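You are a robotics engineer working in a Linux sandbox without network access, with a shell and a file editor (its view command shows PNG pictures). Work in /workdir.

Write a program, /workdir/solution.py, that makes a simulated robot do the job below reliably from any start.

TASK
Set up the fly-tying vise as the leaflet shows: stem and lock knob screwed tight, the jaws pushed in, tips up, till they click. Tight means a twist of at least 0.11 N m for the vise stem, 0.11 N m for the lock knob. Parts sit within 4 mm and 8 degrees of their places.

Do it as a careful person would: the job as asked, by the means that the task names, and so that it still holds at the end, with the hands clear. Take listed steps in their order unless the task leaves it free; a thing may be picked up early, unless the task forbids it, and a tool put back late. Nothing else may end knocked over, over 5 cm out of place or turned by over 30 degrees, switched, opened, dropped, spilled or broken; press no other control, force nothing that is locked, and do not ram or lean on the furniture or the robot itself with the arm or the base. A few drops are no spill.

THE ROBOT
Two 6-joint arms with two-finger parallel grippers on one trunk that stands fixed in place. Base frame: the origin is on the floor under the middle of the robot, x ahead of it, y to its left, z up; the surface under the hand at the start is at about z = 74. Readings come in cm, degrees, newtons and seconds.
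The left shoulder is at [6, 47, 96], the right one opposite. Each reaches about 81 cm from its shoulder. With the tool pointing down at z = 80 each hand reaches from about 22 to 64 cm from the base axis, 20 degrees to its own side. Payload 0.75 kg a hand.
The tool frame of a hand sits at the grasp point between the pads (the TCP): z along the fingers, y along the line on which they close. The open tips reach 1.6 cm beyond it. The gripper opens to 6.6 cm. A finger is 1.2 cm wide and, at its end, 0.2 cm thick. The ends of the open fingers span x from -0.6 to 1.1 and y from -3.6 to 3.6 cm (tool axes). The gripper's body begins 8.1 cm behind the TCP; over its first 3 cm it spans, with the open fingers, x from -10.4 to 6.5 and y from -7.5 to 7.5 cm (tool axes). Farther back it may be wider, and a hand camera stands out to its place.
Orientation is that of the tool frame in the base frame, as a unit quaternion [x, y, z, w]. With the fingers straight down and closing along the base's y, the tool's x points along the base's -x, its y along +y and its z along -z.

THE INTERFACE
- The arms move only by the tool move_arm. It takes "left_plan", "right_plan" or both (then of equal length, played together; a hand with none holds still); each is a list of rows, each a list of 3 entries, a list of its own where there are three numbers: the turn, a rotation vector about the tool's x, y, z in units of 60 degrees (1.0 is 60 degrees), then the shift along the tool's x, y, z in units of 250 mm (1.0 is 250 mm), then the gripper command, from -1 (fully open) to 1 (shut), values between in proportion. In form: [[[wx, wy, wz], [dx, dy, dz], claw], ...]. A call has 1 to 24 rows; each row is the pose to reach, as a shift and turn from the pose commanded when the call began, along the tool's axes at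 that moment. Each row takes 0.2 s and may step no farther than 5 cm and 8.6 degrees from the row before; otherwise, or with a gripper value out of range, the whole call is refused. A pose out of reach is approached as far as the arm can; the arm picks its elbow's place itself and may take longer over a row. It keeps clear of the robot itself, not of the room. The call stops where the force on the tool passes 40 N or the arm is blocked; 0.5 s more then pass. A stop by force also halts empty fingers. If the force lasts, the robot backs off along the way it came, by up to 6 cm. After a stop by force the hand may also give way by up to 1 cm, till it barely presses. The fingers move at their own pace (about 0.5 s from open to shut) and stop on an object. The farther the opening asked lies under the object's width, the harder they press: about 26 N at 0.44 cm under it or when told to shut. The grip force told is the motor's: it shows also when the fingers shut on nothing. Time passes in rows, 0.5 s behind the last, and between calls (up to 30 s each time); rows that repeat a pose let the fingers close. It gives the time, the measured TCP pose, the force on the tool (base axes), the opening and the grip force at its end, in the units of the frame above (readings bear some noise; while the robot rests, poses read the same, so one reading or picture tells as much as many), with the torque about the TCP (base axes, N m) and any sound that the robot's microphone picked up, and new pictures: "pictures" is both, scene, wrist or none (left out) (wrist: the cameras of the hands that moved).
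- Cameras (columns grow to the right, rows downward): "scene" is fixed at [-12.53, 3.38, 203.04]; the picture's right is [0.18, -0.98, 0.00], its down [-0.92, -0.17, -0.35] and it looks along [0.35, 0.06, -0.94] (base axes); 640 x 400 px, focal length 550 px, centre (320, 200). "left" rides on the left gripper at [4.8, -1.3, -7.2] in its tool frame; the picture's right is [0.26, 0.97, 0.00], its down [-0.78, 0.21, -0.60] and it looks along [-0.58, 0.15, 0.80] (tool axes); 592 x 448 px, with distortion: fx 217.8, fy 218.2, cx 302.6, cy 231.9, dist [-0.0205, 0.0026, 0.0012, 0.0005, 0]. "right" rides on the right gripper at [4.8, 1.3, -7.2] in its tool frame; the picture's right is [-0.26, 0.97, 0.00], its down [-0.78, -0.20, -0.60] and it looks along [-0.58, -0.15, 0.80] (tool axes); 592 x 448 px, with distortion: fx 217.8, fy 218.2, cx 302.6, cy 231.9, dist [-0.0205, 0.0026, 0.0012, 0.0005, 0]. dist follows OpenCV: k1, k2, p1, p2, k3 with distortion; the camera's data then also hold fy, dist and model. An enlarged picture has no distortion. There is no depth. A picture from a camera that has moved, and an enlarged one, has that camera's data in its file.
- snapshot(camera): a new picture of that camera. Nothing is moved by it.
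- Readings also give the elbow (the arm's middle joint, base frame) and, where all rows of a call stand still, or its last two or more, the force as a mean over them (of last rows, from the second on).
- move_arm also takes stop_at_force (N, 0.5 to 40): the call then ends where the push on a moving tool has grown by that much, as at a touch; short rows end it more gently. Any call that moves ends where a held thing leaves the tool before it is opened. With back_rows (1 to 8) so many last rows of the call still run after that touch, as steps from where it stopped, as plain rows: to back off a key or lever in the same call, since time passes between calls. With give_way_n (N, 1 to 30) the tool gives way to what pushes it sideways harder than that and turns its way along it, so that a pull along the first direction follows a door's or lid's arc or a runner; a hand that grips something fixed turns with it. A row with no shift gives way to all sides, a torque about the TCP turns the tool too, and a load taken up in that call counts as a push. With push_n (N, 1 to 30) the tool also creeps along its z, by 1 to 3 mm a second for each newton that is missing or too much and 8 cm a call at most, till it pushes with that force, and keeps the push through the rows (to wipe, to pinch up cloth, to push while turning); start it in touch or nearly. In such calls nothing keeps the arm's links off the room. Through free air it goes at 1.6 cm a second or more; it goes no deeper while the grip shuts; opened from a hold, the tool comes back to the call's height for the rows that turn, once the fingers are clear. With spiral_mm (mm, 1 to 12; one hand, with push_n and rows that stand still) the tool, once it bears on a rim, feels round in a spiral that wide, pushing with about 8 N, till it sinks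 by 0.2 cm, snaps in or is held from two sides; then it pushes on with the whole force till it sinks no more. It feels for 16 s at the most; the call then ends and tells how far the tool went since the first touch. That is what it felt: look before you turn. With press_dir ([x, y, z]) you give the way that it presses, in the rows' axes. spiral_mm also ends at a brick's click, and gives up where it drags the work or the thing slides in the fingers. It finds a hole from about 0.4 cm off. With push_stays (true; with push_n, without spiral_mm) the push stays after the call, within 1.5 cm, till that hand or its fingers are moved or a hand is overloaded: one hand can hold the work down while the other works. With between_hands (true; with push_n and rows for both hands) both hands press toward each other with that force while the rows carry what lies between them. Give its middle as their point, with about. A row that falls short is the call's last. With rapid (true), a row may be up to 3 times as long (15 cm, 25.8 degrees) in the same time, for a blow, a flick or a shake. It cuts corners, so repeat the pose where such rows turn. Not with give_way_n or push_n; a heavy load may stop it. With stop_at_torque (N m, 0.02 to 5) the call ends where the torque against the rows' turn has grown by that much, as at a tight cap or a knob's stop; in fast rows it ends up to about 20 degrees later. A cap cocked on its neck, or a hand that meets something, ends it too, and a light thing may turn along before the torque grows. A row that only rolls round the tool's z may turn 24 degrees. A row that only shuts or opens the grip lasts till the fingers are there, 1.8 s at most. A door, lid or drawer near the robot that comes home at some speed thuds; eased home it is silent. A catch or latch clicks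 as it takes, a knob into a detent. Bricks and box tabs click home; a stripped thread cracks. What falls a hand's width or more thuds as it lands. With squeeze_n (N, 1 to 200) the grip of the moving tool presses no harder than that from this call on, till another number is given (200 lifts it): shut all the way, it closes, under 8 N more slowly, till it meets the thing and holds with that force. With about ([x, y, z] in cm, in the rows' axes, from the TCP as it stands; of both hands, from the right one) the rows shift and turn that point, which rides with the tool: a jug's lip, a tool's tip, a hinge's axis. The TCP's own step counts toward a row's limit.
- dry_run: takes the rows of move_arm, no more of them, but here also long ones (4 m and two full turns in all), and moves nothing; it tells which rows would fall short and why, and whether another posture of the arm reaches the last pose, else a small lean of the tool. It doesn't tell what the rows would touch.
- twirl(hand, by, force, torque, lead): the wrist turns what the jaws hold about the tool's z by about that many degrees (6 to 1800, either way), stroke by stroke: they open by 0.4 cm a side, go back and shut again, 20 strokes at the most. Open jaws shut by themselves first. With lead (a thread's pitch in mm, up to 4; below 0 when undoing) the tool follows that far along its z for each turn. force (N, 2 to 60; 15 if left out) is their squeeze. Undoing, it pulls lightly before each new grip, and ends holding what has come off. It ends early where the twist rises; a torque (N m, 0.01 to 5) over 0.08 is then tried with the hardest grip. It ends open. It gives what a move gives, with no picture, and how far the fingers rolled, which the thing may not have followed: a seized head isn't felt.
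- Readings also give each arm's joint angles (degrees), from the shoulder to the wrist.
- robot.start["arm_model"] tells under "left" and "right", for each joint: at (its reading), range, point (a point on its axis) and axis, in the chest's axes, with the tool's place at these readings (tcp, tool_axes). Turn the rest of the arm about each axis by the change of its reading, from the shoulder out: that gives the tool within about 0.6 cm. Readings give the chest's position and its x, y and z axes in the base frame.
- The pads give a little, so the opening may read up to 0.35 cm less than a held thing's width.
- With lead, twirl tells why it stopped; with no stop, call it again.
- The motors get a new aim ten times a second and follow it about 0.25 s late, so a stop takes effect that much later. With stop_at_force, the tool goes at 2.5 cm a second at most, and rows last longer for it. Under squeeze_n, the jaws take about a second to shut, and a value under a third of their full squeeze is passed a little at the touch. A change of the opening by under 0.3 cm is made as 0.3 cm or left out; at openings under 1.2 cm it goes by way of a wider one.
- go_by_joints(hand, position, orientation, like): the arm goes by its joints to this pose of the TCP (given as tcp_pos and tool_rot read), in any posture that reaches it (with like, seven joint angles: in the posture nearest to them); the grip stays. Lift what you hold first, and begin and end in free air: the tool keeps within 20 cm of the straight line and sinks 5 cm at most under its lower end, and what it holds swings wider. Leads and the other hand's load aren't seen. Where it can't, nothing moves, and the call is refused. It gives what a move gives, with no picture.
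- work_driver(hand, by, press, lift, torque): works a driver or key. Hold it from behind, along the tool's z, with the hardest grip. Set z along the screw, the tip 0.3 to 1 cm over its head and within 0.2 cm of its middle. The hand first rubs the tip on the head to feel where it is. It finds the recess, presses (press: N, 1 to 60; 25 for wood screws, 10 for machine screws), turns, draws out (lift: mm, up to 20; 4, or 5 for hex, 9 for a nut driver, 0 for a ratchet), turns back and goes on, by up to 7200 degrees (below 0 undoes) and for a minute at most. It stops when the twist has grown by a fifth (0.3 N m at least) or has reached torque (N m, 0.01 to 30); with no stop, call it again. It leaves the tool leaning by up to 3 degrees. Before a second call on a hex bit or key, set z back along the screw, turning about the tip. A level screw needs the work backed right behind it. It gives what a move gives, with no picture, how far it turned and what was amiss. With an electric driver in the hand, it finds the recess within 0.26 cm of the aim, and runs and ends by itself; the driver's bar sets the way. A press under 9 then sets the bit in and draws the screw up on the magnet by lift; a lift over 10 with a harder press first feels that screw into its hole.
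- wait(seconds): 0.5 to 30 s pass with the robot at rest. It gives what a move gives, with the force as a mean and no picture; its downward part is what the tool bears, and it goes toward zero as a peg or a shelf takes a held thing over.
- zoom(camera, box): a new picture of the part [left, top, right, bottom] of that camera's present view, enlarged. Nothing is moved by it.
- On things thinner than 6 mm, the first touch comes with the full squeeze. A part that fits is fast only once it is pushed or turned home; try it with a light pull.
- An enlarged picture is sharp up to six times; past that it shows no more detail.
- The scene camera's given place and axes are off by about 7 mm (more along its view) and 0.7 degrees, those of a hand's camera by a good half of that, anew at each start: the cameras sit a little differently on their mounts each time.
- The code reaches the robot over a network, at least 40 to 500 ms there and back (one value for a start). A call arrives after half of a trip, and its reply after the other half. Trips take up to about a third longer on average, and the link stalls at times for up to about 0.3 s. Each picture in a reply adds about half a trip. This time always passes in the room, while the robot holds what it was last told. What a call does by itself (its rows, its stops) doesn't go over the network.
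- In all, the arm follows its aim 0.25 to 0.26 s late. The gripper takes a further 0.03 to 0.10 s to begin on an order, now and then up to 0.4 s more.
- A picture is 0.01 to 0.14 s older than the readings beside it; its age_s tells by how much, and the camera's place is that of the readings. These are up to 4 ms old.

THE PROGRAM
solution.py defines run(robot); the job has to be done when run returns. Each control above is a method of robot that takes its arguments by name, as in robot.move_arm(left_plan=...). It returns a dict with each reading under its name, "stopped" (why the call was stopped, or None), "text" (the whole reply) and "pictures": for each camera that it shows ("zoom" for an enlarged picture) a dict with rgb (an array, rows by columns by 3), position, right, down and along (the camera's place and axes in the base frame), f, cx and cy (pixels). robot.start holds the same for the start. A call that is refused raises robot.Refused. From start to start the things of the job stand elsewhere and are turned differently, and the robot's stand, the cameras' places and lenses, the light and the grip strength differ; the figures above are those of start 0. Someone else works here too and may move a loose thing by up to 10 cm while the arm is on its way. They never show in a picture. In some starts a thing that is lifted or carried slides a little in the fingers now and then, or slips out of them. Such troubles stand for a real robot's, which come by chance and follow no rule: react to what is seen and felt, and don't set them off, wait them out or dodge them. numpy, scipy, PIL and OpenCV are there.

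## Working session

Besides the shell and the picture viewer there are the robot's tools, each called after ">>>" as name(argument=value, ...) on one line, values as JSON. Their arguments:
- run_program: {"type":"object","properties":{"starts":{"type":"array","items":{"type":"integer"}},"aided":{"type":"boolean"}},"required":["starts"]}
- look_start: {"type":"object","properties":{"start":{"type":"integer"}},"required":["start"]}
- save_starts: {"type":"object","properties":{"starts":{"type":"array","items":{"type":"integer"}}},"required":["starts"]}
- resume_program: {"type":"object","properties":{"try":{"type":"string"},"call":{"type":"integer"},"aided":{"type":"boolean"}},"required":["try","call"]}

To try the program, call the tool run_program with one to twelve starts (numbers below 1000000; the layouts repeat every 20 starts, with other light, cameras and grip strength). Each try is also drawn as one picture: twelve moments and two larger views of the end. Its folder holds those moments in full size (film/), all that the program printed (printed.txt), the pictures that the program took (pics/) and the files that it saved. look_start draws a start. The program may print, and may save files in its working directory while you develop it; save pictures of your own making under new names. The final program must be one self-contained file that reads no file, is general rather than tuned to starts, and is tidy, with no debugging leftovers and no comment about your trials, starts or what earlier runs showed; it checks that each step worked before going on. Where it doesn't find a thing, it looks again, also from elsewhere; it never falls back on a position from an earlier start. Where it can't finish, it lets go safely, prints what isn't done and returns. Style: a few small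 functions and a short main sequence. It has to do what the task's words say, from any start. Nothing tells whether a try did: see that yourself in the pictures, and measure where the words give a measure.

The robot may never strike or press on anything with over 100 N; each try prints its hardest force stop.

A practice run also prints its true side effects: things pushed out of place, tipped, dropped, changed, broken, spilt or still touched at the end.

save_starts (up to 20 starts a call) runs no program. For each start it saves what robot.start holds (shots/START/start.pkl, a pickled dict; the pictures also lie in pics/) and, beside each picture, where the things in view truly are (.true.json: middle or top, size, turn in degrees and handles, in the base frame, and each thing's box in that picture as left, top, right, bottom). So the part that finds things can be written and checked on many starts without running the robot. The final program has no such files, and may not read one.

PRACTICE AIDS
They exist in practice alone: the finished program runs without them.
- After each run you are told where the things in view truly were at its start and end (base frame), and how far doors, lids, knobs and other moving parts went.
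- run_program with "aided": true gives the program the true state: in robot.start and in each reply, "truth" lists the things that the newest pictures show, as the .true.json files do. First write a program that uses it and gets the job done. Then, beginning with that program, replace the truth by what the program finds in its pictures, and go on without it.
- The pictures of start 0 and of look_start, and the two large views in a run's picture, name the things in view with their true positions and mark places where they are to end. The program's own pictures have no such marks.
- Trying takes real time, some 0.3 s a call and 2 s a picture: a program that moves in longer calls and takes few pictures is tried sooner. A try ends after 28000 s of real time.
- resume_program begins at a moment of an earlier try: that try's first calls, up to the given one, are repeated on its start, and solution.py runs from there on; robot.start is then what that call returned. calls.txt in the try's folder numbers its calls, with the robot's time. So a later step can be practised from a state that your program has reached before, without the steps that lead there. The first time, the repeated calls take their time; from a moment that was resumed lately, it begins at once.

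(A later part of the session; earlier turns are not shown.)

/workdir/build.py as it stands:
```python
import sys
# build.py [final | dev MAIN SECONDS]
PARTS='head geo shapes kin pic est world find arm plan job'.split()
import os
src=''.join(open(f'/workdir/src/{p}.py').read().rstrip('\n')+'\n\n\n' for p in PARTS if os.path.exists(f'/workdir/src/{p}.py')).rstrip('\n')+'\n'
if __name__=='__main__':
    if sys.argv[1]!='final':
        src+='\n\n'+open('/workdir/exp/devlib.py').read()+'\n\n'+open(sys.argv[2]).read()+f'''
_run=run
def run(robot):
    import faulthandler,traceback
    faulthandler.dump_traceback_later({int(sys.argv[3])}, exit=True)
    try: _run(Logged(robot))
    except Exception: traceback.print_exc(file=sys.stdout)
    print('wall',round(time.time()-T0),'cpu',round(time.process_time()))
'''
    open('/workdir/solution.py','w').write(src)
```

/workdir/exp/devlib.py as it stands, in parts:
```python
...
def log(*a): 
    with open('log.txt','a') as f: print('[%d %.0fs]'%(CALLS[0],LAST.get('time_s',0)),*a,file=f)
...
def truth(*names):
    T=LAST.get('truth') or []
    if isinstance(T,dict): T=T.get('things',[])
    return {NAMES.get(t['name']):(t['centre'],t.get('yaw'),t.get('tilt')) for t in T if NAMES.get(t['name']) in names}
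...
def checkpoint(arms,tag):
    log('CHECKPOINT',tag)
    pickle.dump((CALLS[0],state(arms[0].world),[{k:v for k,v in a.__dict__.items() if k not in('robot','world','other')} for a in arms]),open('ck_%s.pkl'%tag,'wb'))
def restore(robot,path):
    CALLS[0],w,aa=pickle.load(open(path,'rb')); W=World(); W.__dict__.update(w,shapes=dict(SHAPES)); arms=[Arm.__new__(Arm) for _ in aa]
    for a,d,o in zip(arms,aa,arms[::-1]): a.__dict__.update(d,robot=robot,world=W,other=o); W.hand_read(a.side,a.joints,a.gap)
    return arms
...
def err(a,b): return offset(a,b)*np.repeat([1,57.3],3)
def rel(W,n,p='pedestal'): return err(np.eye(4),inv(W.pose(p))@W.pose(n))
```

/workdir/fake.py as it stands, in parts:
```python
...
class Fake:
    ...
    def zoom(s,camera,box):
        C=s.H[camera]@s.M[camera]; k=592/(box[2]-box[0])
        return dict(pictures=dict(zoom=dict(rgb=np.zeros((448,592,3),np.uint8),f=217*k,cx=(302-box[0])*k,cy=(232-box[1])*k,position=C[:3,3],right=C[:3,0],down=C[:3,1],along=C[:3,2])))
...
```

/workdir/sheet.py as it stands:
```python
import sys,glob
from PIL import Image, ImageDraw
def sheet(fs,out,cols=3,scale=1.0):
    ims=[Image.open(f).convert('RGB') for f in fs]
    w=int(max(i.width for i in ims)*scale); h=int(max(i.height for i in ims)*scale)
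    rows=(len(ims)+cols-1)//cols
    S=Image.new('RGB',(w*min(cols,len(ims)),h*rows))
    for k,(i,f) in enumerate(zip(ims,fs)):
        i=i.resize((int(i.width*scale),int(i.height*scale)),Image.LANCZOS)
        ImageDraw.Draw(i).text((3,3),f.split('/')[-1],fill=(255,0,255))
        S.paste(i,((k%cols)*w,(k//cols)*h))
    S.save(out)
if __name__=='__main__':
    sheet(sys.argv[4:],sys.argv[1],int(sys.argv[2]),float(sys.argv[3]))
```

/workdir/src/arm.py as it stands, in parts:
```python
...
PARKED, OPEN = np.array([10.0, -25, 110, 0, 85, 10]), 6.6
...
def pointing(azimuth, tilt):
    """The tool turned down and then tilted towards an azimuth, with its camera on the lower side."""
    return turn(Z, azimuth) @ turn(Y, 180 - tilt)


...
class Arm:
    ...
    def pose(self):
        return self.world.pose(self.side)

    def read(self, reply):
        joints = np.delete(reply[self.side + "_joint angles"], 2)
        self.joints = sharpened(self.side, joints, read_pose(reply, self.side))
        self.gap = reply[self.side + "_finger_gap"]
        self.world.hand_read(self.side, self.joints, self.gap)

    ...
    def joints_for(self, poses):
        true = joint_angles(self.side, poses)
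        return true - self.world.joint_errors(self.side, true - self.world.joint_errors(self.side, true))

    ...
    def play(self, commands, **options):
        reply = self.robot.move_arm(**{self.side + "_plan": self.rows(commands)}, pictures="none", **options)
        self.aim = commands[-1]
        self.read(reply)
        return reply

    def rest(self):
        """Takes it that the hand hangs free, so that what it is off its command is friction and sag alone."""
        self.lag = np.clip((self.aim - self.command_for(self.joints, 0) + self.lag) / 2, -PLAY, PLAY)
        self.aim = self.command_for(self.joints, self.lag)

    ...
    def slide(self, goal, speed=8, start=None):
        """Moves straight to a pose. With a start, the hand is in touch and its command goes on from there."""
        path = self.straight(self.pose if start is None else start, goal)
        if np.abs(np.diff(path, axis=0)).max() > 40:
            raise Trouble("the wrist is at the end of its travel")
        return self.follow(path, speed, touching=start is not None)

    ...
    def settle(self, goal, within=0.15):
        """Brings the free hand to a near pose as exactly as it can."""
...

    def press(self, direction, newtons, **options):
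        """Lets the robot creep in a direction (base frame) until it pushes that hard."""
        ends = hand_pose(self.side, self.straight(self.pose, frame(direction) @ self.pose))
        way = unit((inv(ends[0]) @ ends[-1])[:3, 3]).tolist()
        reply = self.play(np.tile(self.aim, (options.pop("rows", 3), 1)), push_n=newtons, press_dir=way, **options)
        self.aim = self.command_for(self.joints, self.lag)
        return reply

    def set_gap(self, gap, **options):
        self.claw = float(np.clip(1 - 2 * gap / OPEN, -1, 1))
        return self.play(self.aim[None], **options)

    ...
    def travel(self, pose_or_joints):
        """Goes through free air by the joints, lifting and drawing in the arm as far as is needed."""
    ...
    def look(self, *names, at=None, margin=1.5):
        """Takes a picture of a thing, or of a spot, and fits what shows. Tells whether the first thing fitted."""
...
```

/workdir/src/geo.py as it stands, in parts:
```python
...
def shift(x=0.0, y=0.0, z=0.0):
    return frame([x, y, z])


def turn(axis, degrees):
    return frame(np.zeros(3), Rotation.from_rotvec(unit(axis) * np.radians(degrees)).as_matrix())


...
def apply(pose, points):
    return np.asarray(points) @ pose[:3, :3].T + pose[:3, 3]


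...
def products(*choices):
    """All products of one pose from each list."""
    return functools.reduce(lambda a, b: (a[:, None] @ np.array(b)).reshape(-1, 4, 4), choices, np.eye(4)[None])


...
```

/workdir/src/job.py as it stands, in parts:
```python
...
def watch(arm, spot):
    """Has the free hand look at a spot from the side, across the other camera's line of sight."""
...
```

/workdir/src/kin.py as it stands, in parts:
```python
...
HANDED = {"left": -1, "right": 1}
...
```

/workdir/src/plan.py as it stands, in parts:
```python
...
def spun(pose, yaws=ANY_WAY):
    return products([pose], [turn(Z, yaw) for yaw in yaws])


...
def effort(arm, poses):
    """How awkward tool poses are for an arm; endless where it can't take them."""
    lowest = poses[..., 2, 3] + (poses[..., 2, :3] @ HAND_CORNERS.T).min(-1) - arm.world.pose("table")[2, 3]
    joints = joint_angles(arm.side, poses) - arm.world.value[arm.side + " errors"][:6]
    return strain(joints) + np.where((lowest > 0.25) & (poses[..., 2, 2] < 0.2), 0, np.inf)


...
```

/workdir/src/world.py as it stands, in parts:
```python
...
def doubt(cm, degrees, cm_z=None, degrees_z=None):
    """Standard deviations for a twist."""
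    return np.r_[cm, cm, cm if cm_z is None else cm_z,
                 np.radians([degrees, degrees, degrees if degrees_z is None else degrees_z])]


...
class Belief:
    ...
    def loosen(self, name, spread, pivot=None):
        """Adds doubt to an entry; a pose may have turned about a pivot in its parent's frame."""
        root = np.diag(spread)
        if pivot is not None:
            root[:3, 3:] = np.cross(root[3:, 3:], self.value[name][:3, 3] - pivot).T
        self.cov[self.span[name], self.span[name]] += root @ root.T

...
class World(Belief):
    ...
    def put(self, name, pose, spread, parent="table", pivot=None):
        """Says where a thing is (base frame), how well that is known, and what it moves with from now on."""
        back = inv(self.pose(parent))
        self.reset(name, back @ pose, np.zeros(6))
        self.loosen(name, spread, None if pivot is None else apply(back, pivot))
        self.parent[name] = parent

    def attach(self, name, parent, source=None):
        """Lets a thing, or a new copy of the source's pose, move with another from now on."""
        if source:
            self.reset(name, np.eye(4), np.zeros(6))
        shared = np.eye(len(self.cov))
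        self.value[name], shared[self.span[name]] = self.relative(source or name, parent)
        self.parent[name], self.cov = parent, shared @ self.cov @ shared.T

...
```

View /workdir/v/a.png

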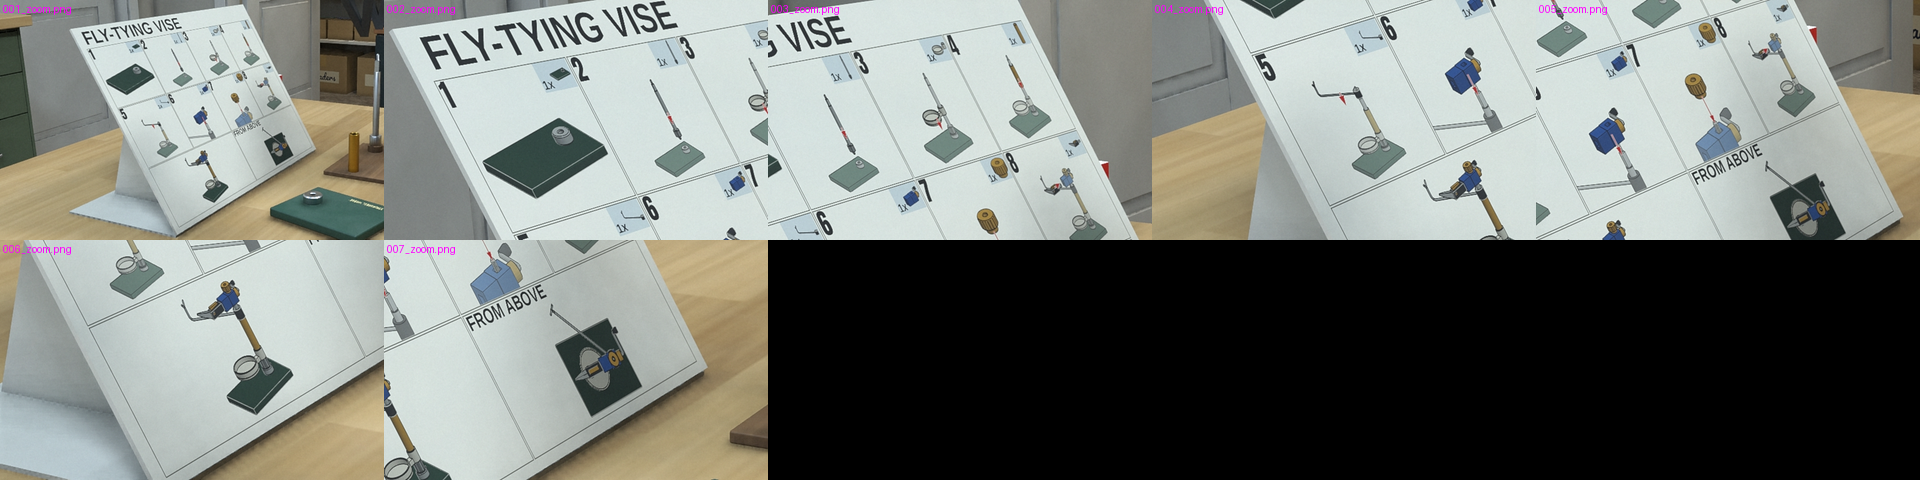

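View /workdir/runs/016_start6/film.png

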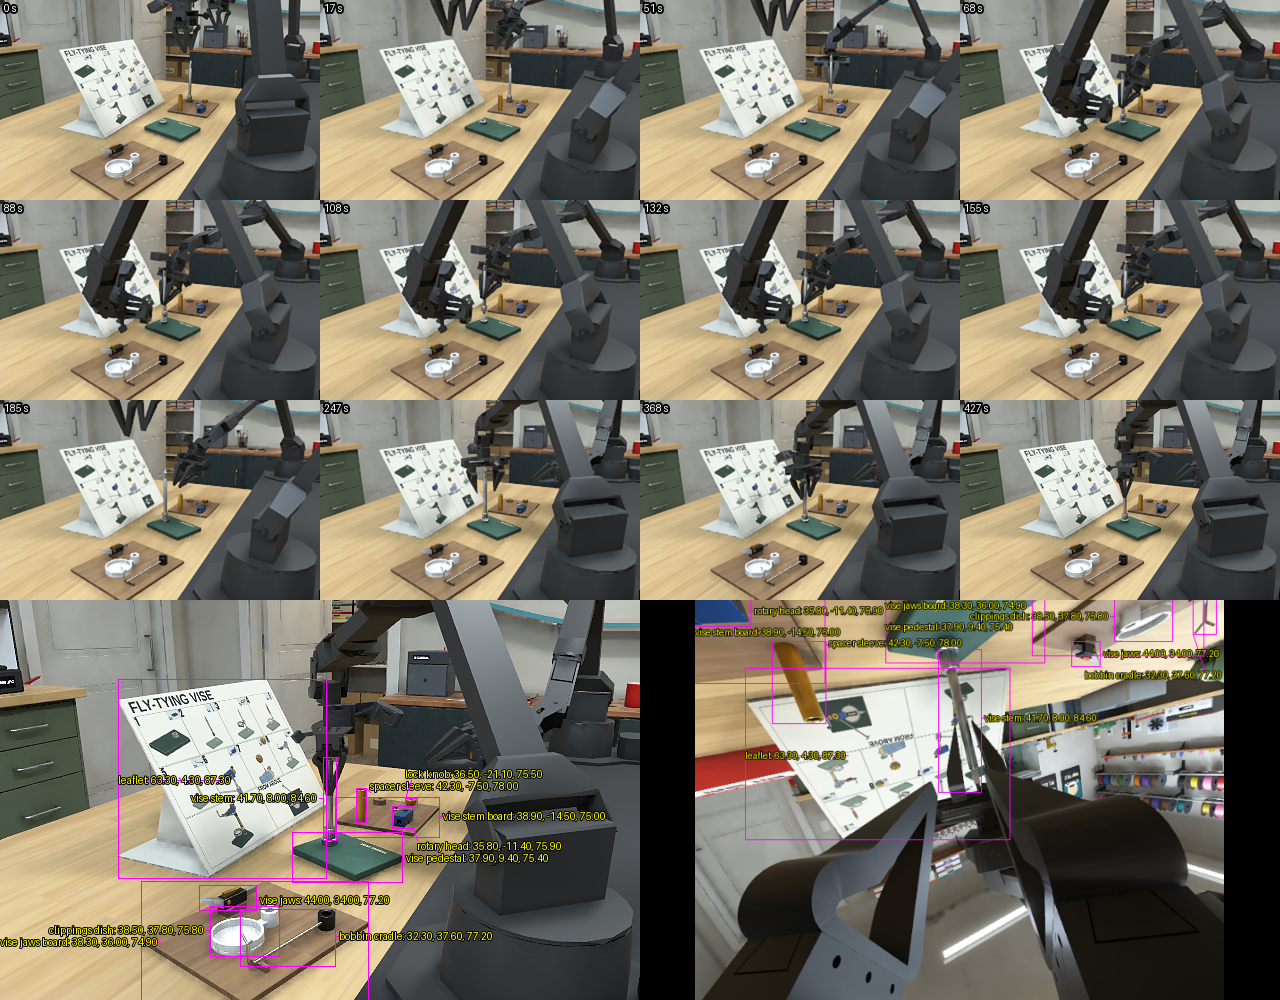

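```bash
cd /workdir; python3 sheet.py v/a.png 2 1.6 runs/002_start6/pics/00{4,5,6,7}_zoom.png; cat runs/016_start6/printed.txt | head; ls runs/016_start6/film
```

```text
wall 344 cpu 12
00_0s.png
01_17s.png
02_51s.png
03_68s.png
04_88s.png
05_108s.png
06_132s.png
07_155s.png
08_185s.png
09_247s.png
10_368s.png
11_427s.png
```

View /workdir/v/a.png

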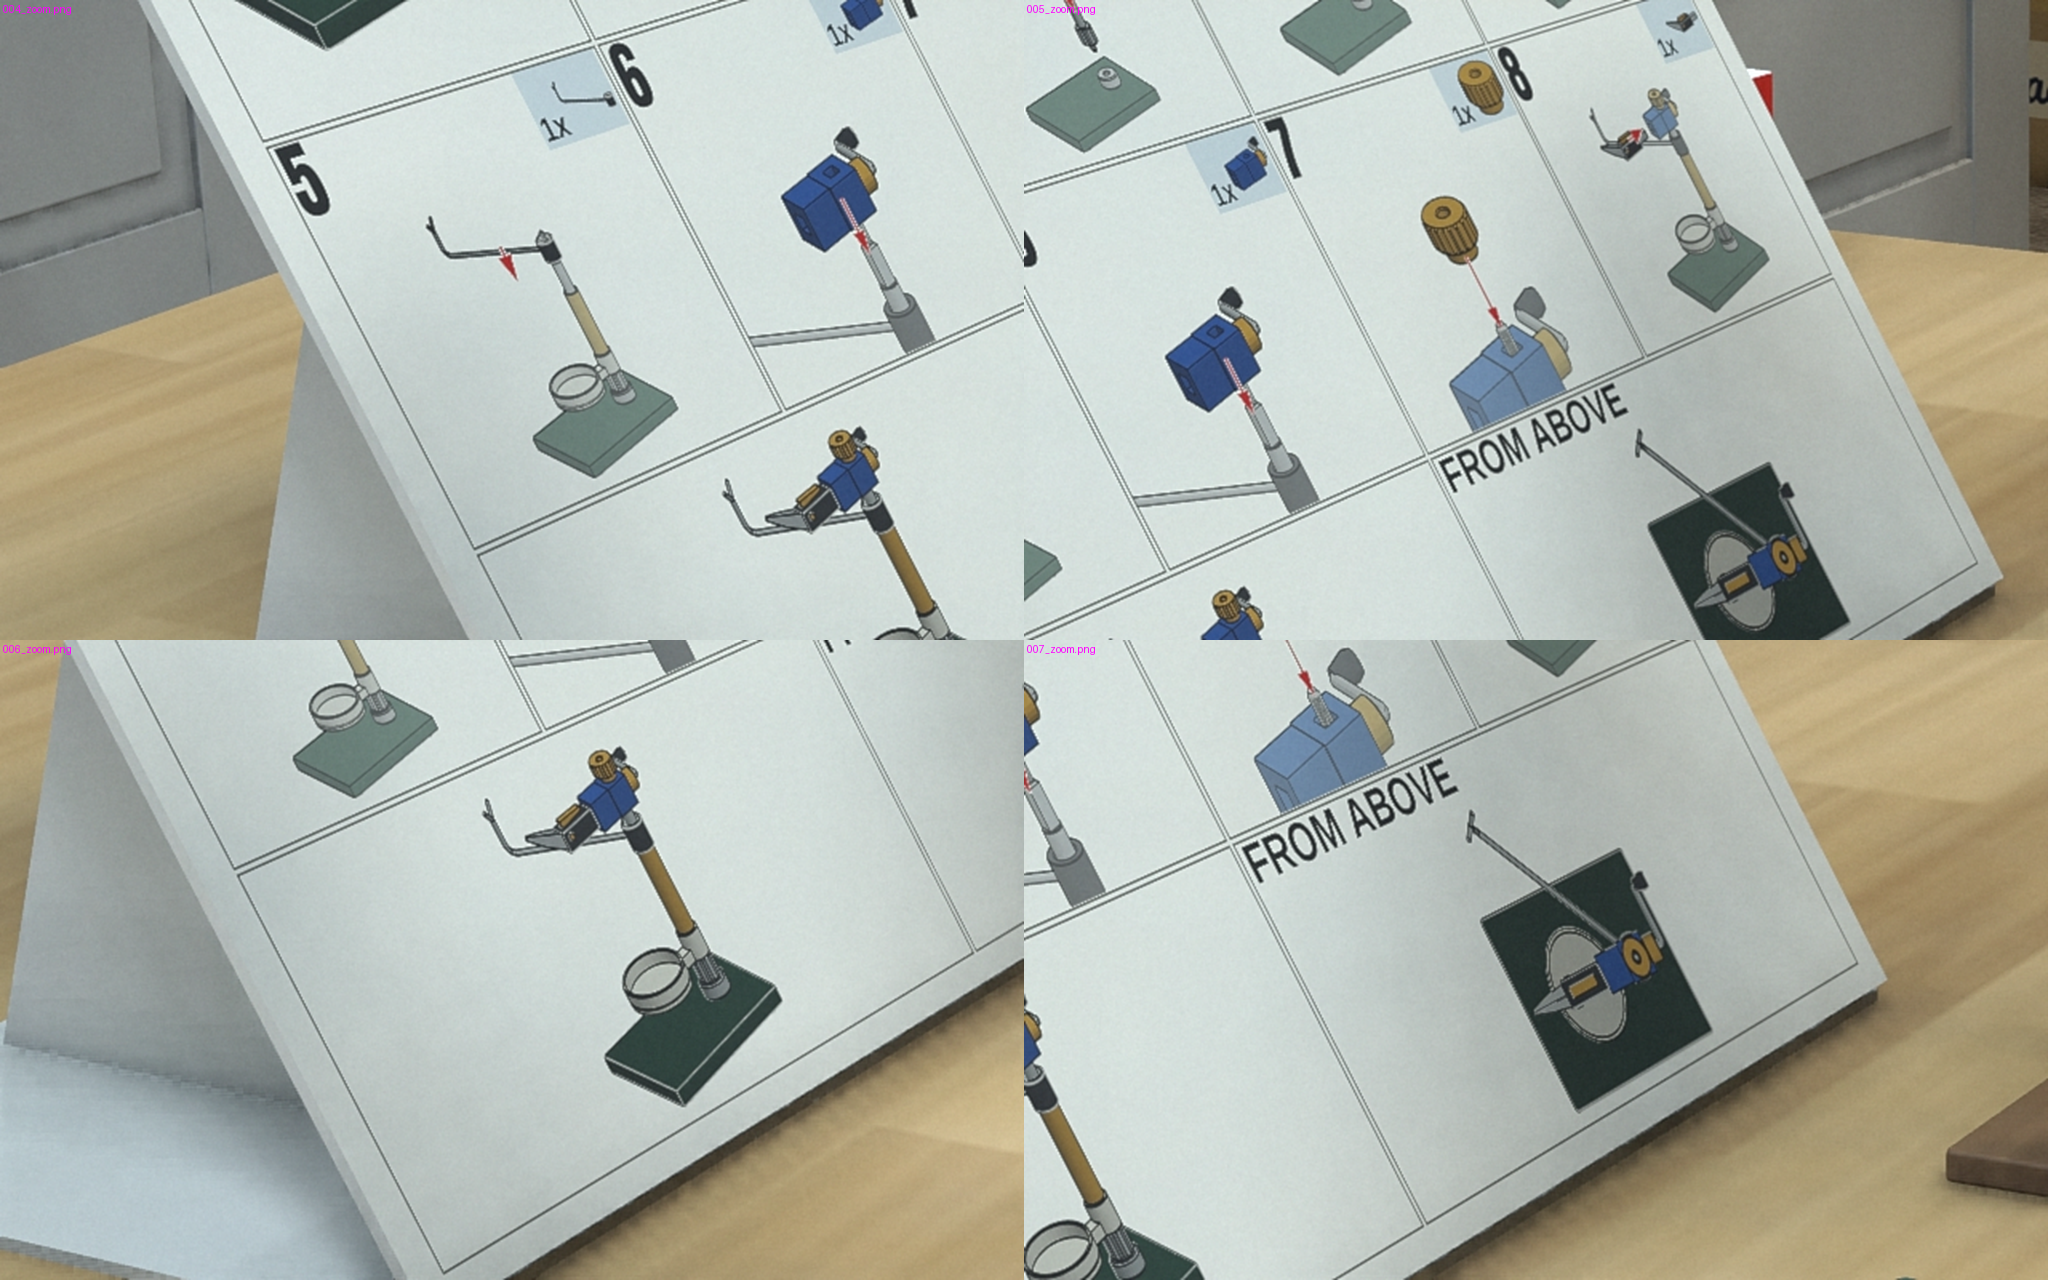

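```bash
cd /workdir
python3 - <<'E'
p='/workdir/src/arm.py'; s=open(p).read()
s=s.replace('''    def press(''','''    def roll(self, degrees, stride=23, **options):
        """Turns the hand about its own axis by the last joint alone."""
        turns = np.linspace(0, degrees, int(abs(degrees) / stride) + 2)[1:]
        reply = self.play(self.aim + np.outer(turns, np.eye(6)[5] * HANDED[self.side]), **options)
        if reply["stopped"]:
            self.aim[5] = self.joints[5]
        return reply

    def press(''')
open(p,'w').write(s)
E
cat > exp/tw2.py <<'E'
def run(robot):
    arms=restore(robot,'/workdir/runs/009_start17/ck_free.pkl'); L,R=arms; W=L.world
    W.attach('stem','pedestal'); W.loosen('stem',doubt(0.1,1,0.1,10)); W.loosen('pedestal',doubt(0.3,0,0,2))
    L.look('stem','pedestal'); R.look('stem','pedestal')
    L.travel(PARKED)
    opts=products([shift(z=13)],spun(np.eye(4)),[pointing(0,0)])
    c=effort(L,W.pose('stem')@opts)+effort(L,W.pose('stem')@opts@shift(z=-8)); g=opts[np.argmin(c)]; log(c.min(),L.joints_for(W.pose('stem')@g))
    log('watch',watch(R,apply(W.pose('stem'),[0,0,10])))
    L.set_gap(2.4); L.travel(W.pose('stem')@g@shift(z=-9))
    L.look('stem','pedestal'); L.slide(W.pose('stem')@g@shift(z=-6)); L.look('stem','pedestal'); R.look('stem'); log(rel(W,'stem'))
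    L.slide(W.pose('stem')@g); L.look('stem','pedestal'); L.settle(W.pose('stem')@g); log('hand',err(W.pose('stem')@g,L.pose),rel(W,'stem'))
    checkpoint(arms,'twirl')
    def show(tag,r,pic=True):
        if pic: robot.zoom(camera='right',box=[0,0,592,448])
        log(tag,'q',L.joints,'aim-q',L.aim-L.joints,'gap',L.gap,r['left_wrist_torque'],r['left_contact_force'],truth('stem','pedestal') if pic else '')
    show('start',LAST)
    L.set_gap(0); show('back',L.roll(-150)); 
    for k in range(4):
        L.set_gap(0); show('fwd',L.roll(300,stop_at_torque=0.1))
        L.set_gap(2.4); L.roll(HANDED['left']*(150-L.joints[5]))
    L.set_gap(0); show('fwd',L.roll(200,stop_at_torque=0.1))
    L.set_gap(2.4); L.roll(HANDED['left']*(150-L.joints[5])); L.set_gap(0)
    for k in range(26):
        r=L.roll(10); show('step',r,k%2==1)
E
python3 build.py dev exp/tw2.py 400
```

```text
(no output)
```

>>> resume_program(try="runs/009_start17", call=63, aided=true)

```text
start 17: the program ran to its end; ended at 205 s after 81 calls; force stops 0; side effects: vise stem is still touched; picture: runs/017_start17/film.png
truly, at the start (base frame, cm): vise pedestal middle [36.3, 16.0, 75.4], turned -178.0 degrees; clippings dish middle [53.7, 48.2, 75.0], turned 66.0 degrees; spacer sleeve middle [44.9, 4.7, 78.0], turned -106.0 degrees; bobbin cradle middle [34.9, 43.8, 76.9], turned -171.0 degrees; rotary head middle [36.0, 0.1, 75.9], turned 69.0 degrees; vise stem middle [42.7, -8.4, 83.8], turned -93.0 degrees; lock knob middle [37.5, -10.9, 75.5], turned -93.0 degrees; vise jaws middle [44.0, 41.8, 77.2], turned 77.0 degrees; vise stem board middle [38.9, -3.2, 75.0], turned -93.0 degrees; vise jaws board middle [38.0, 42.9, 74.9], turned -95.0 degrees; leaflet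 middle [66.0, 11.9, 87.3], turned -76.0 degrees
truly, at the end (base frame, cm): vise pedestal middle [36.2, 15.9, 75.4], turned -178.0 degrees; clippings dish middle [53.7, 48.2, 75.0], turned 66.0 degrees; spacer sleeve middle [44.8, 4.5, 78.0], turned -107.0 degrees; bobbin cradle middle [34.9, 43.8, 76.9], turned -171.0 degrees; rotary head middle [35.9, 0.1, 75.9], turned 79.0 degrees; vise stem middle [32.2, 15.8, 84.6], turned -93.0 degrees; vise jaws middle [44.0, 41.8, 77.2], turned 77.0 degrees; vise stem board middle [38.8, -3.3, 75.0], turned -94.0 degrees; vise jaws board middle [38.0, 42.9, 74.9], turned -95.0 degrees; leaflet middle [66.0, 11.9, 87.3], turned -76.0 degrees
wall 174 cpu 5
```

```bash
cd /workdir; cut -c1-320 $(ls -d runs/017*)/log.txt
```

```text
[64 97s] look left stem stem 0.24 0.24 |pedestal -0.04 |stem board 0.09 |head 0.28 |sleeve -0.07 |knob 0.02 moved [-0.15 -0.01  0.16 -0.1   0.68 -0.22]
[65 97s] look right stem stem 0.32 0.28 |pedestal 0.01 |jaws board 0.34 |cradle 0.35 moved [-0.1  -0.03  0.13  1.02 -0.02  1.08]
[66 103s] 0.09896397461168918 [49.41 17.64 98.78 -0.91 66.9   6.53]
[67 105s] watch True
[70 109s] look left stem stem 0.22 0.22 |pedestal -0.17 |stem board 0.06 |head 0.40 moved [-0.13 -0.18  0.07  0.73 -0.62 -0.74]
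[72 112s] look left stem stem 0.20 0.18 |pedestal -0.14 |stem board 0.07 |head 0.55 moved [ 0.05 -0.06 -0.02 -0.03  0.09 -0.16]
[73 112s] look right stem stem 0.19 0.21 |pedestal 0.01 |jaws board 0.39 |jaws 0.47 |dish 0.33 |cradle 0.31 moved [ 0.15 -0.21 -0.    0.52  0.27  0.08]
[73 112s] [ -0.01   0.01   2.26  -0.12   0.13 -16.94]
[75 115s] look left stem stem 0.24 0.22 |pedestal 0.01 |stem board -0.00 |jaws board 0.65 |sleeve 0.20 moved [ 0.01 -0.09  0.01  0.09  0.18  0.08]
[75 115s] hand [ 0.09 -0.    0.03 -0.18 -0.04 -0.18] [ -0.01   0.     2.26  -0.09   0.14 -16.79]
[75 115s] CHECKPOINT twirl
[76 115s] start q [48.87 17.47 99.12 -0.12 66.11  6.51] aim-q [ 0.38 -0.47  0.    0.15 -0.12  0.22] gap 2.42 [0.03, -0.04, -0.03] [0.1, 0.1, 0.8] {'pedestal': ([36.2, 15.9, 75.4], -178.0, 0), 'stem': ([32.2, 15.8, 85.1], -104.0, 0)}
[79 120s] back q [ 49.    17.55  99.39   0.01  66.09 156.02] aim-q [ 0.24 -0.55 -0.28  0.02 -0.1   0.71] gap 1.12 [0.06, 0.03, -0.09] [-0.9, 1.4, 3.4] {'pedestal': ([36.2, 15.9, 75.4], -178.0, 0), 'stem': ([32.2, 15.8, 85.1], -101.0, 0)}
[82 125s] fwd q [  49.02   17.54   99.56    0.03   65.78 -142.29] aim-q [ 0.22 -0.53 -0.45 -0.01  0.21 -0.99] gap 1.1 [-0.07, -0.09, 0.07] [0.1, 1.4, 2.2] {'pedestal': ([36.2, 15.9, 75.4], -178.0, 0), 'stem': ([32.2, 15.8, 85.0], -40.0, 0)}
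[87 136s] fwd q [  49.02   17.84   99.63   -0.08   65.44 -149.81] aim-q [ 0.22 -0.84 -0.51  0.11  0.55 -0.87] gap 1.1 [-0.04, -0.03, 0.08] [1.0, -1.5, 0.5] {'pedestal': ([36.2, 15.9, 75.4], -178.0, 0), 'stem': ([32.2, 15.8, 84.9], 21.0, 0)}
[92 147s] fwd q [  49.02   17.98   99.66   -0.01   65.39 -149.71] aim-q [ 0.22 -0.98 -0.54  0.03  0.6  -0.97] gap 1.12 [-0.06, -0.15, 0.03] [1.7, -0.5, 0.4] {'pedestal': ([36.2, 15.9, 75.4], -178.0, 0), 'stem': ([32.2, 15.8, 84.8], 82.0, 0)}
[97 158s] fwd q [  49.07   18.12   99.64   -0.01   65.47 -149.8 ] aim-q [ 0.17 -1.12 -0.52  0.03  0.52 -0.79] gap 1.12 [0.08, -0.05, 0.02] [1.6, 0.5, -1.3] {'pedestal': ([36.2, 15.9, 75.4], -178.0, 0), 'stem': ([32.2, 15.8, 84.7], 145.0, 0)}
[102 167s] fwd q [ 49.05  18.18  99.65   0.11  65.33 -49.49] aim-q [ 0.2  -1.17 -0.53 -0.08  0.66 -0.8 ] gap 1.1 [0.05, -0.04, 0.08] [2.9, -2.7, -0.2] {'pedestal': ([36.2, 16.0, 75.4], -178.0, 0), 'stem': ([32.2, 15.8, 84.6], -54.0, 0)}
[106 174s] step q [ 48.9   18.17  99.64   0.08  65.64 140.61] aim-q [ 0.34 -1.16 -0.52 -0.05  0.35 -0.9 ] gap 1.1 [-0.08, -0.1, 0.08] [-0.4, 0.2, -0.1] 
[108 175s] step q [ 48.92  18.17  99.63   0.01  65.64 130.61] aim-q [ 0.32 -1.17 -0.51  0.02  0.35 -0.89] gap 1.1 [-0.04, -0.05, 0.08] [1.8, -0.7, -0.4] {'pedestal': ([36.2, 15.9, 75.4], -178.0, 0), 'stem': ([32.2, 15.8, 84.6], -72.0, 0)}
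[109 176s] step q [ 48.91  18.19  99.6    0.    65.65 120.33] aim-q [ 0.33 -1.19 -0.49  0.02  0.34 -0.61] gap 1.12 [0.01, -0.1, 0.09] [1.2, 0.2, 0.6] 
[111 177s] step q [ 48.87  18.2   99.61  -0.02  65.66 110.61] aim-q [ 0.37 -1.2  -0.5   0.04  0.33 -0.89] gap 1.12 [0.01, -0.17, 0.08] [1.9, -1.2, -0.3] {'pedestal': ([36.2, 15.9, 75.4], -178.0, 0), 'stem': ([32.2, 15.8, 84.6], -86.0, 0)}
[112 179s] step q [ 48.86  18.2   99.61  -0.09  65.63 100.73] aim-q [ 0.38 -1.19 -0.49  0.11  0.36 -1.02] gap 1.12 [-0.01, -0.1, 0.19] [2.8, -1.2, 0.2] 
[114 180s] step q [48.84 18.2  99.58 -0.01 65.58 90.09] aim-q [ 0.4  -1.2  -0.46  0.04  0.41 -0.38] gap 1.1 [-0.03, -0.06, 0.03] [2.5, -2.0, 0.5] {'pedestal': ([36.2, 15.9, 75.4], -178.0, 0), 'stem': ([32.2, 15.8, 84.6], -91.0, 0)}
[115 181s] step q [48.82 18.21 99.54  0.11 65.55 80.7 ] aim-q [ 0.43 -1.21 -0.42 -0.09  0.44 -0.98] gap 1.12 [0.02, -0.09, 0.16] [2.0, -1.1, -0.6] 
[117 182s] step q [48.82 18.21 99.54  0.19 65.55 70.51] aim-q [ 0.42 -1.21 -0.42 -0.17  0.44 -0.79] gap 1.12 [-0.07, -0.03, 0.17] [2.5, -2.6, 1.2] {'pedestal': ([36.2, 15.9, 75.4], -178.0, 0), 'stem': ([32.2, 15.8, 84.6], -92.0, 0)}
[118 184s] step q [48.89 18.21 99.53  0.18 65.56 60.61] aim-q [ 0.36 -1.2  -0.41 -0.15  0.43 -0.89] gap 1.12 [-0.05, -0.04, 0.14] [0.8, -0.5, 0.9] 
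[120 185s] step q [48.92 18.2  99.54  0.2  65.57 50.72] aim-q [ 0.33 -1.19 -0.43 -0.18  0.42 -1.  ] gap 1.12 [-0.06, -0.07, 0.15] [1.0, -0.5, 0.5] {'pedestal': ([36.2, 15.9, 75.4], -178.0, 0), 'stem': ([32.2, 15.8, 84.6], -92.0, 0)}
[121 186s] step q [49.   18.21 99.53  0.1  65.65 40.8 ] aim-q [ 0.25 -1.2  -0.41 -0.07  0.34 -1.09] gap 1.12 [-0.07, 0.0, 0.09] [-0.4, -0.9, -0.6] 
[123 187s] step q [49.   18.2  99.55  0.13 65.68 30.71] aim-q [ 0.24 -1.19 -0.44 -0.1   0.31 -1.  ] gap 1.12 [-0.03, 0.0, 0.2] [0.5, -1.7, 0.9] {'pedestal': ([36.2, 15.9, 75.4], -178.0, 0), 'stem': ([32.2, 15.8, 84.6], -92.0, 0)}
[124 188s] step q [49.01 18.18 99.57  0.13 65.74 20.73] aim-q [ 0.24 -1.17 -0.46 -0.1   0.25 -1.01] gap 1.1 [-0.06, 0.0, 0.12] [0.4, -1.8, 0.0] 
[126 190s] step q [49.02 18.16 99.59  0.1  65.81 11.  ] aim-q [ 0.22 -1.15 -0.48 -0.08  0.18 -1.29] gap 1.12 [-0.05, -0.01, 0.16] [0.4, -0.7, 0.0] {'pedestal': ([36.2, 15.9, 75.4], -178.0, 0), 'stem': ([32.2, 15.8, 84.6], -92.0, 0)}
[127 191s] step q [49.02 18.15 99.62  0.03 65.63  0.72] aim-q [ 0.23 -1.15 -0.5  -0.01  0.36 -1.01] gap 1.1 [-0.05, -0.04, 0.11] [1.0, -0.2, 0.8] 
[129 192s] step q [48.98 18.15 99.66  0.01 65.75 -9.39] aim-q [ 0.27 -1.15 -0.55  0.02  0.24 -0.9 ] gap 1.12 [0.04, 0.05, 0.14] [1.0, 0.7, 0.1] {'pedestal': ([36.2, 15.9, 75.4], -178.0, 0), 'stem': ([32.2, 15.8, 84.6], -92.0, 0)}
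[130 194s] step q [ 48.95  18.17  99.64   0.01  65.82 -19.39] aim-q [ 0.29 -1.17 -0.52  0.02  0.17 -0.89] gap 1.12 [-0.01, -0.07, 0.09] [0.9, 1.3, 0.3] 
[132 194s] step q [ 48.95  18.16  99.65  -0.02  65.74 -29.5 ] aim-q [ 0.29 -1.16 -0.53  0.04  0.25 -0.78] gap 1.12 [0.01, -0.05, 0.11] [1.1, 1.0, 0.6] {'pedestal': ([36.2, 15.9, 75.4], -178.0, 0), 'stem': ([32.2, 15.8, 84.6], -92.0, 0)}
[133 196s] step q [ 48.9   18.16  99.65  -0.    65.74 -39.29] aim-q [ 0.34 -1.15 -0.54  0.03  0.25 -1.  ] gap 1.12 [-0.01, -0.06, 0.15] [1.3, 0.7, 0.5] 
[135 197s] step q [ 48.92  18.16  99.63  -0.07  65.72 -49.59] aim-q [ 0.32 -1.15 -0.51  0.1   0.27 -0.69] gap 1.12 [0.01, -0.09, 0.12] [1.5, 0.6, -0.3] {'pedestal': ([36.2, 15.9, 75.4], -178.0, 0), 'stem': ([32.2, 15.8, 84.6], -93.0, 0)}
[136 198s] step q [ 48.92  18.16  99.63  -0.09  65.64 -59.39] aim-q [ 0.32 -1.15 -0.51  0.11  0.35 -0.89] gap 1.12 [0.0, -0.09, 0.13] [1.3, 0.3, 1.1] 
[138 199s] step q [ 48.9   18.15  99.61  -0.08  65.64 -69.48] aim-q [ 0.35 -1.15 -0.49  0.11  0.35 -0.8 ] gap 1.1 [0.0, -0.07, 0.11] [2.0, -1.0, 0.3] {'pedestal': ([36.2, 15.9, 75.4], -178.0, 0), 'stem': ([32.2, 15.8, 84.6], -93.0, 0)}
[139 201s] step q [ 48.9   18.13  99.62  -0.08  65.55 -79.38] aim-q [ 0.35 -1.13 -0.51  0.11  0.44 -0.9 ] gap 1.12 [0.01, -0.08, 0.13] [2.3, -2.0, 0.9] 
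[141 202s] step q [ 48.91  18.14  99.61  -0.08  65.53 -89.17] aim-q [ 0.33 -1.14 -0.49  0.1   0.46 -1.11] gap 1.12 [-0.06, -0.03, 0.13] [0.6, -1.7, 0.3] {'pedestal': ([36.2, 15.9, 75.4], -178.0, 0), 'stem': ([32.2, 15.8, 84.6], -93.0, 0)}
[142 203s] step q [ 48.91  18.13  99.65   0.02  65.45 -99.48] aim-q [ 0.33 -1.12 -0.53  0.01  0.54 -0.8 ] gap 1.12 [0.01, -0.04, 0.15] [0.4, -2.2, 1.3] 
[144 204s] step q [  48.92   18.13   99.65    0.11   65.47 -109.49] aim-q [ 0.33 -1.12 -0.53 -0.09  0.52 -0.79] gap 1.12 [-0.08, -0.07, 0.15] [0.7, -1.0, -0.4] {'pedestal': ([36.2, 15.9, 75.4], -178.0, 0), 'stem': ([32.2, 15.8, 84.6], -93.0, 0)}
```

```bash
cd /workdir; tail -3 runs/017_start17/calls.txt; cat > exp/tw3.py <<'E'
def run(robot):
    arms=restore(robot,'/workdir/runs/017_start17/ck_twirl.pkl'); L,R=arms; W=L.world; CALLS[0]=144
    L.read(robot.start); L.aim=L.joints+[0.33,-1.12,-0.53,-0.09,0.52,-0.79]; L.set_gap(2.4); L.rest()
    W.put('stem',W.pose('pedestal')@shift(z=1.8)@turn(Z,85),doubt(0.02,0.1,0.02,2),'pedestal')
    opts=products([shift(z=16.6)],spun(np.eye(4),range(0,360,90)),[pointing(0,0)]); q=L.joints_for(W.pose('stem')@opts); g=opts[np.argmin(abs(q[:,5]-60))]
    L.slide(shift(z=3.8)@L.pose); L.roll(-(L.joints_for(W.pose('stem')@g)[5]-L.joints[5])); L.rest()
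    L.look('stem','pedestal'); R.look('stem','pedestal'); L.settle(W.pose('stem')@g); log('hand',err(W.pose('stem')@g,L.pose),rel(W,'stem'))
    def show(tag,r,pic=True):
        if pic: robot.zoom(camera='right',box=[0,0,592,448])
        log(tag,'q5 %.1f lag %.2f gap %.2f'%(L.joints[5],(L.aim-L.joints)[5],L.gap),r['left_wrist_torque'][2],truth('stem','pedestal') if pic else '')
    show('grip',L.set_gap(0))
    for k in range(20):
        r=L.roll(4); show('step',r,k%2==1)
    show('open',L.set_gap(2.4))
    for k in range(4):
        r=L.roll(4); show('free',r,False)
    L.look('stem','pedestal'); log(rel(W,'stem'))
E
python3 build.py dev exp/tw3.py 400
```

```text
142 203.2 s move_arm
143 204.2 s move_arm
144 204.5 s zoom
```

>>> resume_program(try="runs/017_start17", call=144, aided=true)

```text
start 17: the program ran to its end; ended at 251 s after 47 calls; force stops 0; side effects: none; picture: runs/018_start17/film.png
truly, at the start (base frame, cm): vise pedestal middle [36.3, 16.0, 75.4], turned -178.0 degrees; clippings dish middle [53.7, 48.2, 75.0], turned 66.0 degrees; spacer sleeve middle [44.9, 4.7, 78.0], turned -106.0 degrees; bobbin cradle middle [34.9, 43.8, 76.9], turned -171.0 degrees; rotary head middle [36.0, 0.1, 75.9], turned 69.0 degrees; vise stem middle [42.7, -8.4, 83.8], turned -93.0 degrees; lock knob middle [37.5, -10.9, 75.5], turned -93.0 degrees; vise jaws middle [44.0, 41.8, 77.2], turned 77.0 degrees; vise stem board middle [38.9, -3.2, 75.0], turned -93.0 degrees; vise jaws board middle [38.0, 42.9, 74.9], turned -95.0 degrees; leaflet middle [66.0, 11.9, 87.3], turned -76.0 degrees
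truly, at the end (base frame, cm): vise pedestal middle [36.1, 15.8, 75.4], turned -177.0 degrees; clippings dish middle [53.7, 48.2, 75.0], turned 66.0 degrees; spacer sleeve middle [44.8, 4.5, 78.0], turned -107.0 degrees; bobbin cradle middle [34.9, 43.8, 76.9], turned -171.0 degrees; rotary head middle [35.9, 0.1, 75.9], turned 79.0 degrees; vise stem middle [32.1, 15.6, 84.6], turned -103.0 degrees; lock knob middle [37.3, -11.0, 75.5], turned -93.0 degrees; vise jaws middle [44.0, 41.8, 77.2], turned 77.0 degrees; vise stem board middle [38.8, -3.3, 75.0], turned -94.0 degrees; leaflet middle [66.0, 11.9, 87.3], turned -76.0 degrees; vise jaws board middle [38.0, 42.9, 74.9], turned -95.0 degrees
wall 139 cpu 3
```

```bash
cd /workdir; cut -c1-320 $(ls -d runs/018*)/log.txt
```

```text
[148 210s] look left stem stem 0.21 0.22 |pedestal -0.08 |stem board 0.19 |jaws board 0.37 moved [ 0.14  0.06  0.   -0.06  0.22  0.18]
[149 210s] look right stem stem 0.21 0.19 |pedestal -0.03 |jaws board 0.39 |jaws 0.46 |dish 0.37 |cradle 0.35 moved [ 0.69  0.09  0.28 -0.14  0.26  0.62]
[152 219s] hand [-0.04 -0.11 -0.07  0.04  0.16  0.02] [-0.   -0.    1.8   0.03  0.06 85.77]
[154 220s] grip q5 49.1 lag 0.14 gap 0.73 0.02 {'pedestal': ([36.2, 15.9, 75.4], -178.0, 0), 'stem': ([32.2, 15.8, 84.6], -93.0, 0)}
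[155 221s] step q5 46.0 lag -0.76 gap 0.73 0.19 
[157 222s] step q5 41.9 lag -0.65 gap 0.73 0.22 {'pedestal': ([36.2, 15.9, 75.4], -178.0, 0), 'stem': ([32.2, 15.8, 84.6], -97.0, 0)}
[158 224s] step q5 38.1 lag -0.87 gap 0.73 0.25 
[160 225s] step q5 34.0 lag -0.76 gap 0.73 0.28 {'pedestal': ([36.2, 15.9, 75.4], -178.0, 0), 'stem': ([32.2, 15.8, 84.6], -104.0, 0)}
[161 226s] step q5 30.0 lag -0.77 gap 0.77 0.29 
[163 227s] step q5 26.1 lag -0.85 gap 0.81 0.28 {'pedestal': ([36.2, 15.9, 75.4], -178.0, 0), 'stem': ([32.2, 15.8, 84.6], -104.0, 0)}
[164 229s] step q5 22.1 lag -0.85 gap 0.86 0.24 
[166 230s] step q5 18.0 lag -0.76 gap 0.88 0.24 {'pedestal': ([36.2, 15.9, 75.4], -178.0, 0), 'stem': ([32.2, 15.8, 84.6], -104.0, 0)}
[167 231s] step q5 14.1 lag -0.85 gap 0.90 0.28 
[169 232s] step q5 10.0 lag -0.74 gap 0.92 0.25 {'pedestal': ([36.2, 15.9, 75.4], -178.0, 0), 'stem': ([32.2, 15.8, 84.6], -104.0, 0)}
[170 234s] step q5 5.9 lag -0.68 gap 0.95 0.25 
[172 235s] step q5 1.9 lag -0.64 gap 0.97 0.22 {'pedestal': ([36.2, 15.9, 75.4], -178.0, 0), 'stem': ([32.2, 15.8, 84.6], -104.0, 0)}
[173 236s] step q5 -2.2 lag -0.58 gap 0.97 0.19 
[175 237s] step q5 -6.5 lag -0.26 gap 0.92 0.11 {'pedestal': ([36.1, 15.8, 75.4], -177.0, 0), 'stem': ([32.1, 15.6, 84.6], -103.0, 0)}
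[176 239s] step q5 -10.2 lag -0.55 gap 0.92 0.15 
[178 240s] step q5 -14.2 lag -0.55 gap 0.88 0.06 {'pedestal': ([36.1, 15.8, 75.4], -177.0, 0), 'stem': ([32.1, 15.6, 84.6], -103.0, 0)}
[179 241s] step q5 -18.2 lag -0.58 gap 0.86 0.06 
[181 242s] step q5 -22.1 lag -0.66 gap 0.84 0.07 {'pedestal': ([36.1, 15.8, 75.4], -177.0, 0), 'stem': ([32.1, 15.6, 84.6], -103.0, 0)}
[182 243s] step q5 -26.6 lag -0.15 gap 0.77 -0.07 
[184 244s] step q5 -30.5 lag -0.26 gap 0.73 -0.07 {'pedestal': ([36.1, 15.8, 75.4], -177.0, 0), 'stem': ([32.1, 15.5, 84.6], -103.0, 0)}
[186 246s] open q5 -30.6 lag -0.15 gap 2.42 0.04 {'pedestal': ([36.1, 15.8, 75.4], -177.0, 0), 'stem': ([32.1, 15.6, 84.6], -103.0, 0)}
[187 248s] free q5 -34.4 lag -0.37 gap 2.42 0.05 
[188 249s] free q5 -38.6 lag -0.16 gap 2.42 0.07 
[189 250s] free q5 -42.4 lag -0.37 gap 2.42 0.02 
[190 251s] free q5 -46.4 lag -0.35 gap 2.42 0.02 
[191 251s] look left stem stem 0.38 0.30 |pedestal -0.10 |stem board 0.44 |head 0.28 moved [-0.43 -0.11  0.07  0.03 -0.36 10.5 ]
[191 251s] [ 0.   -0.02  1.76 -0.33  0.32 74.71]
```

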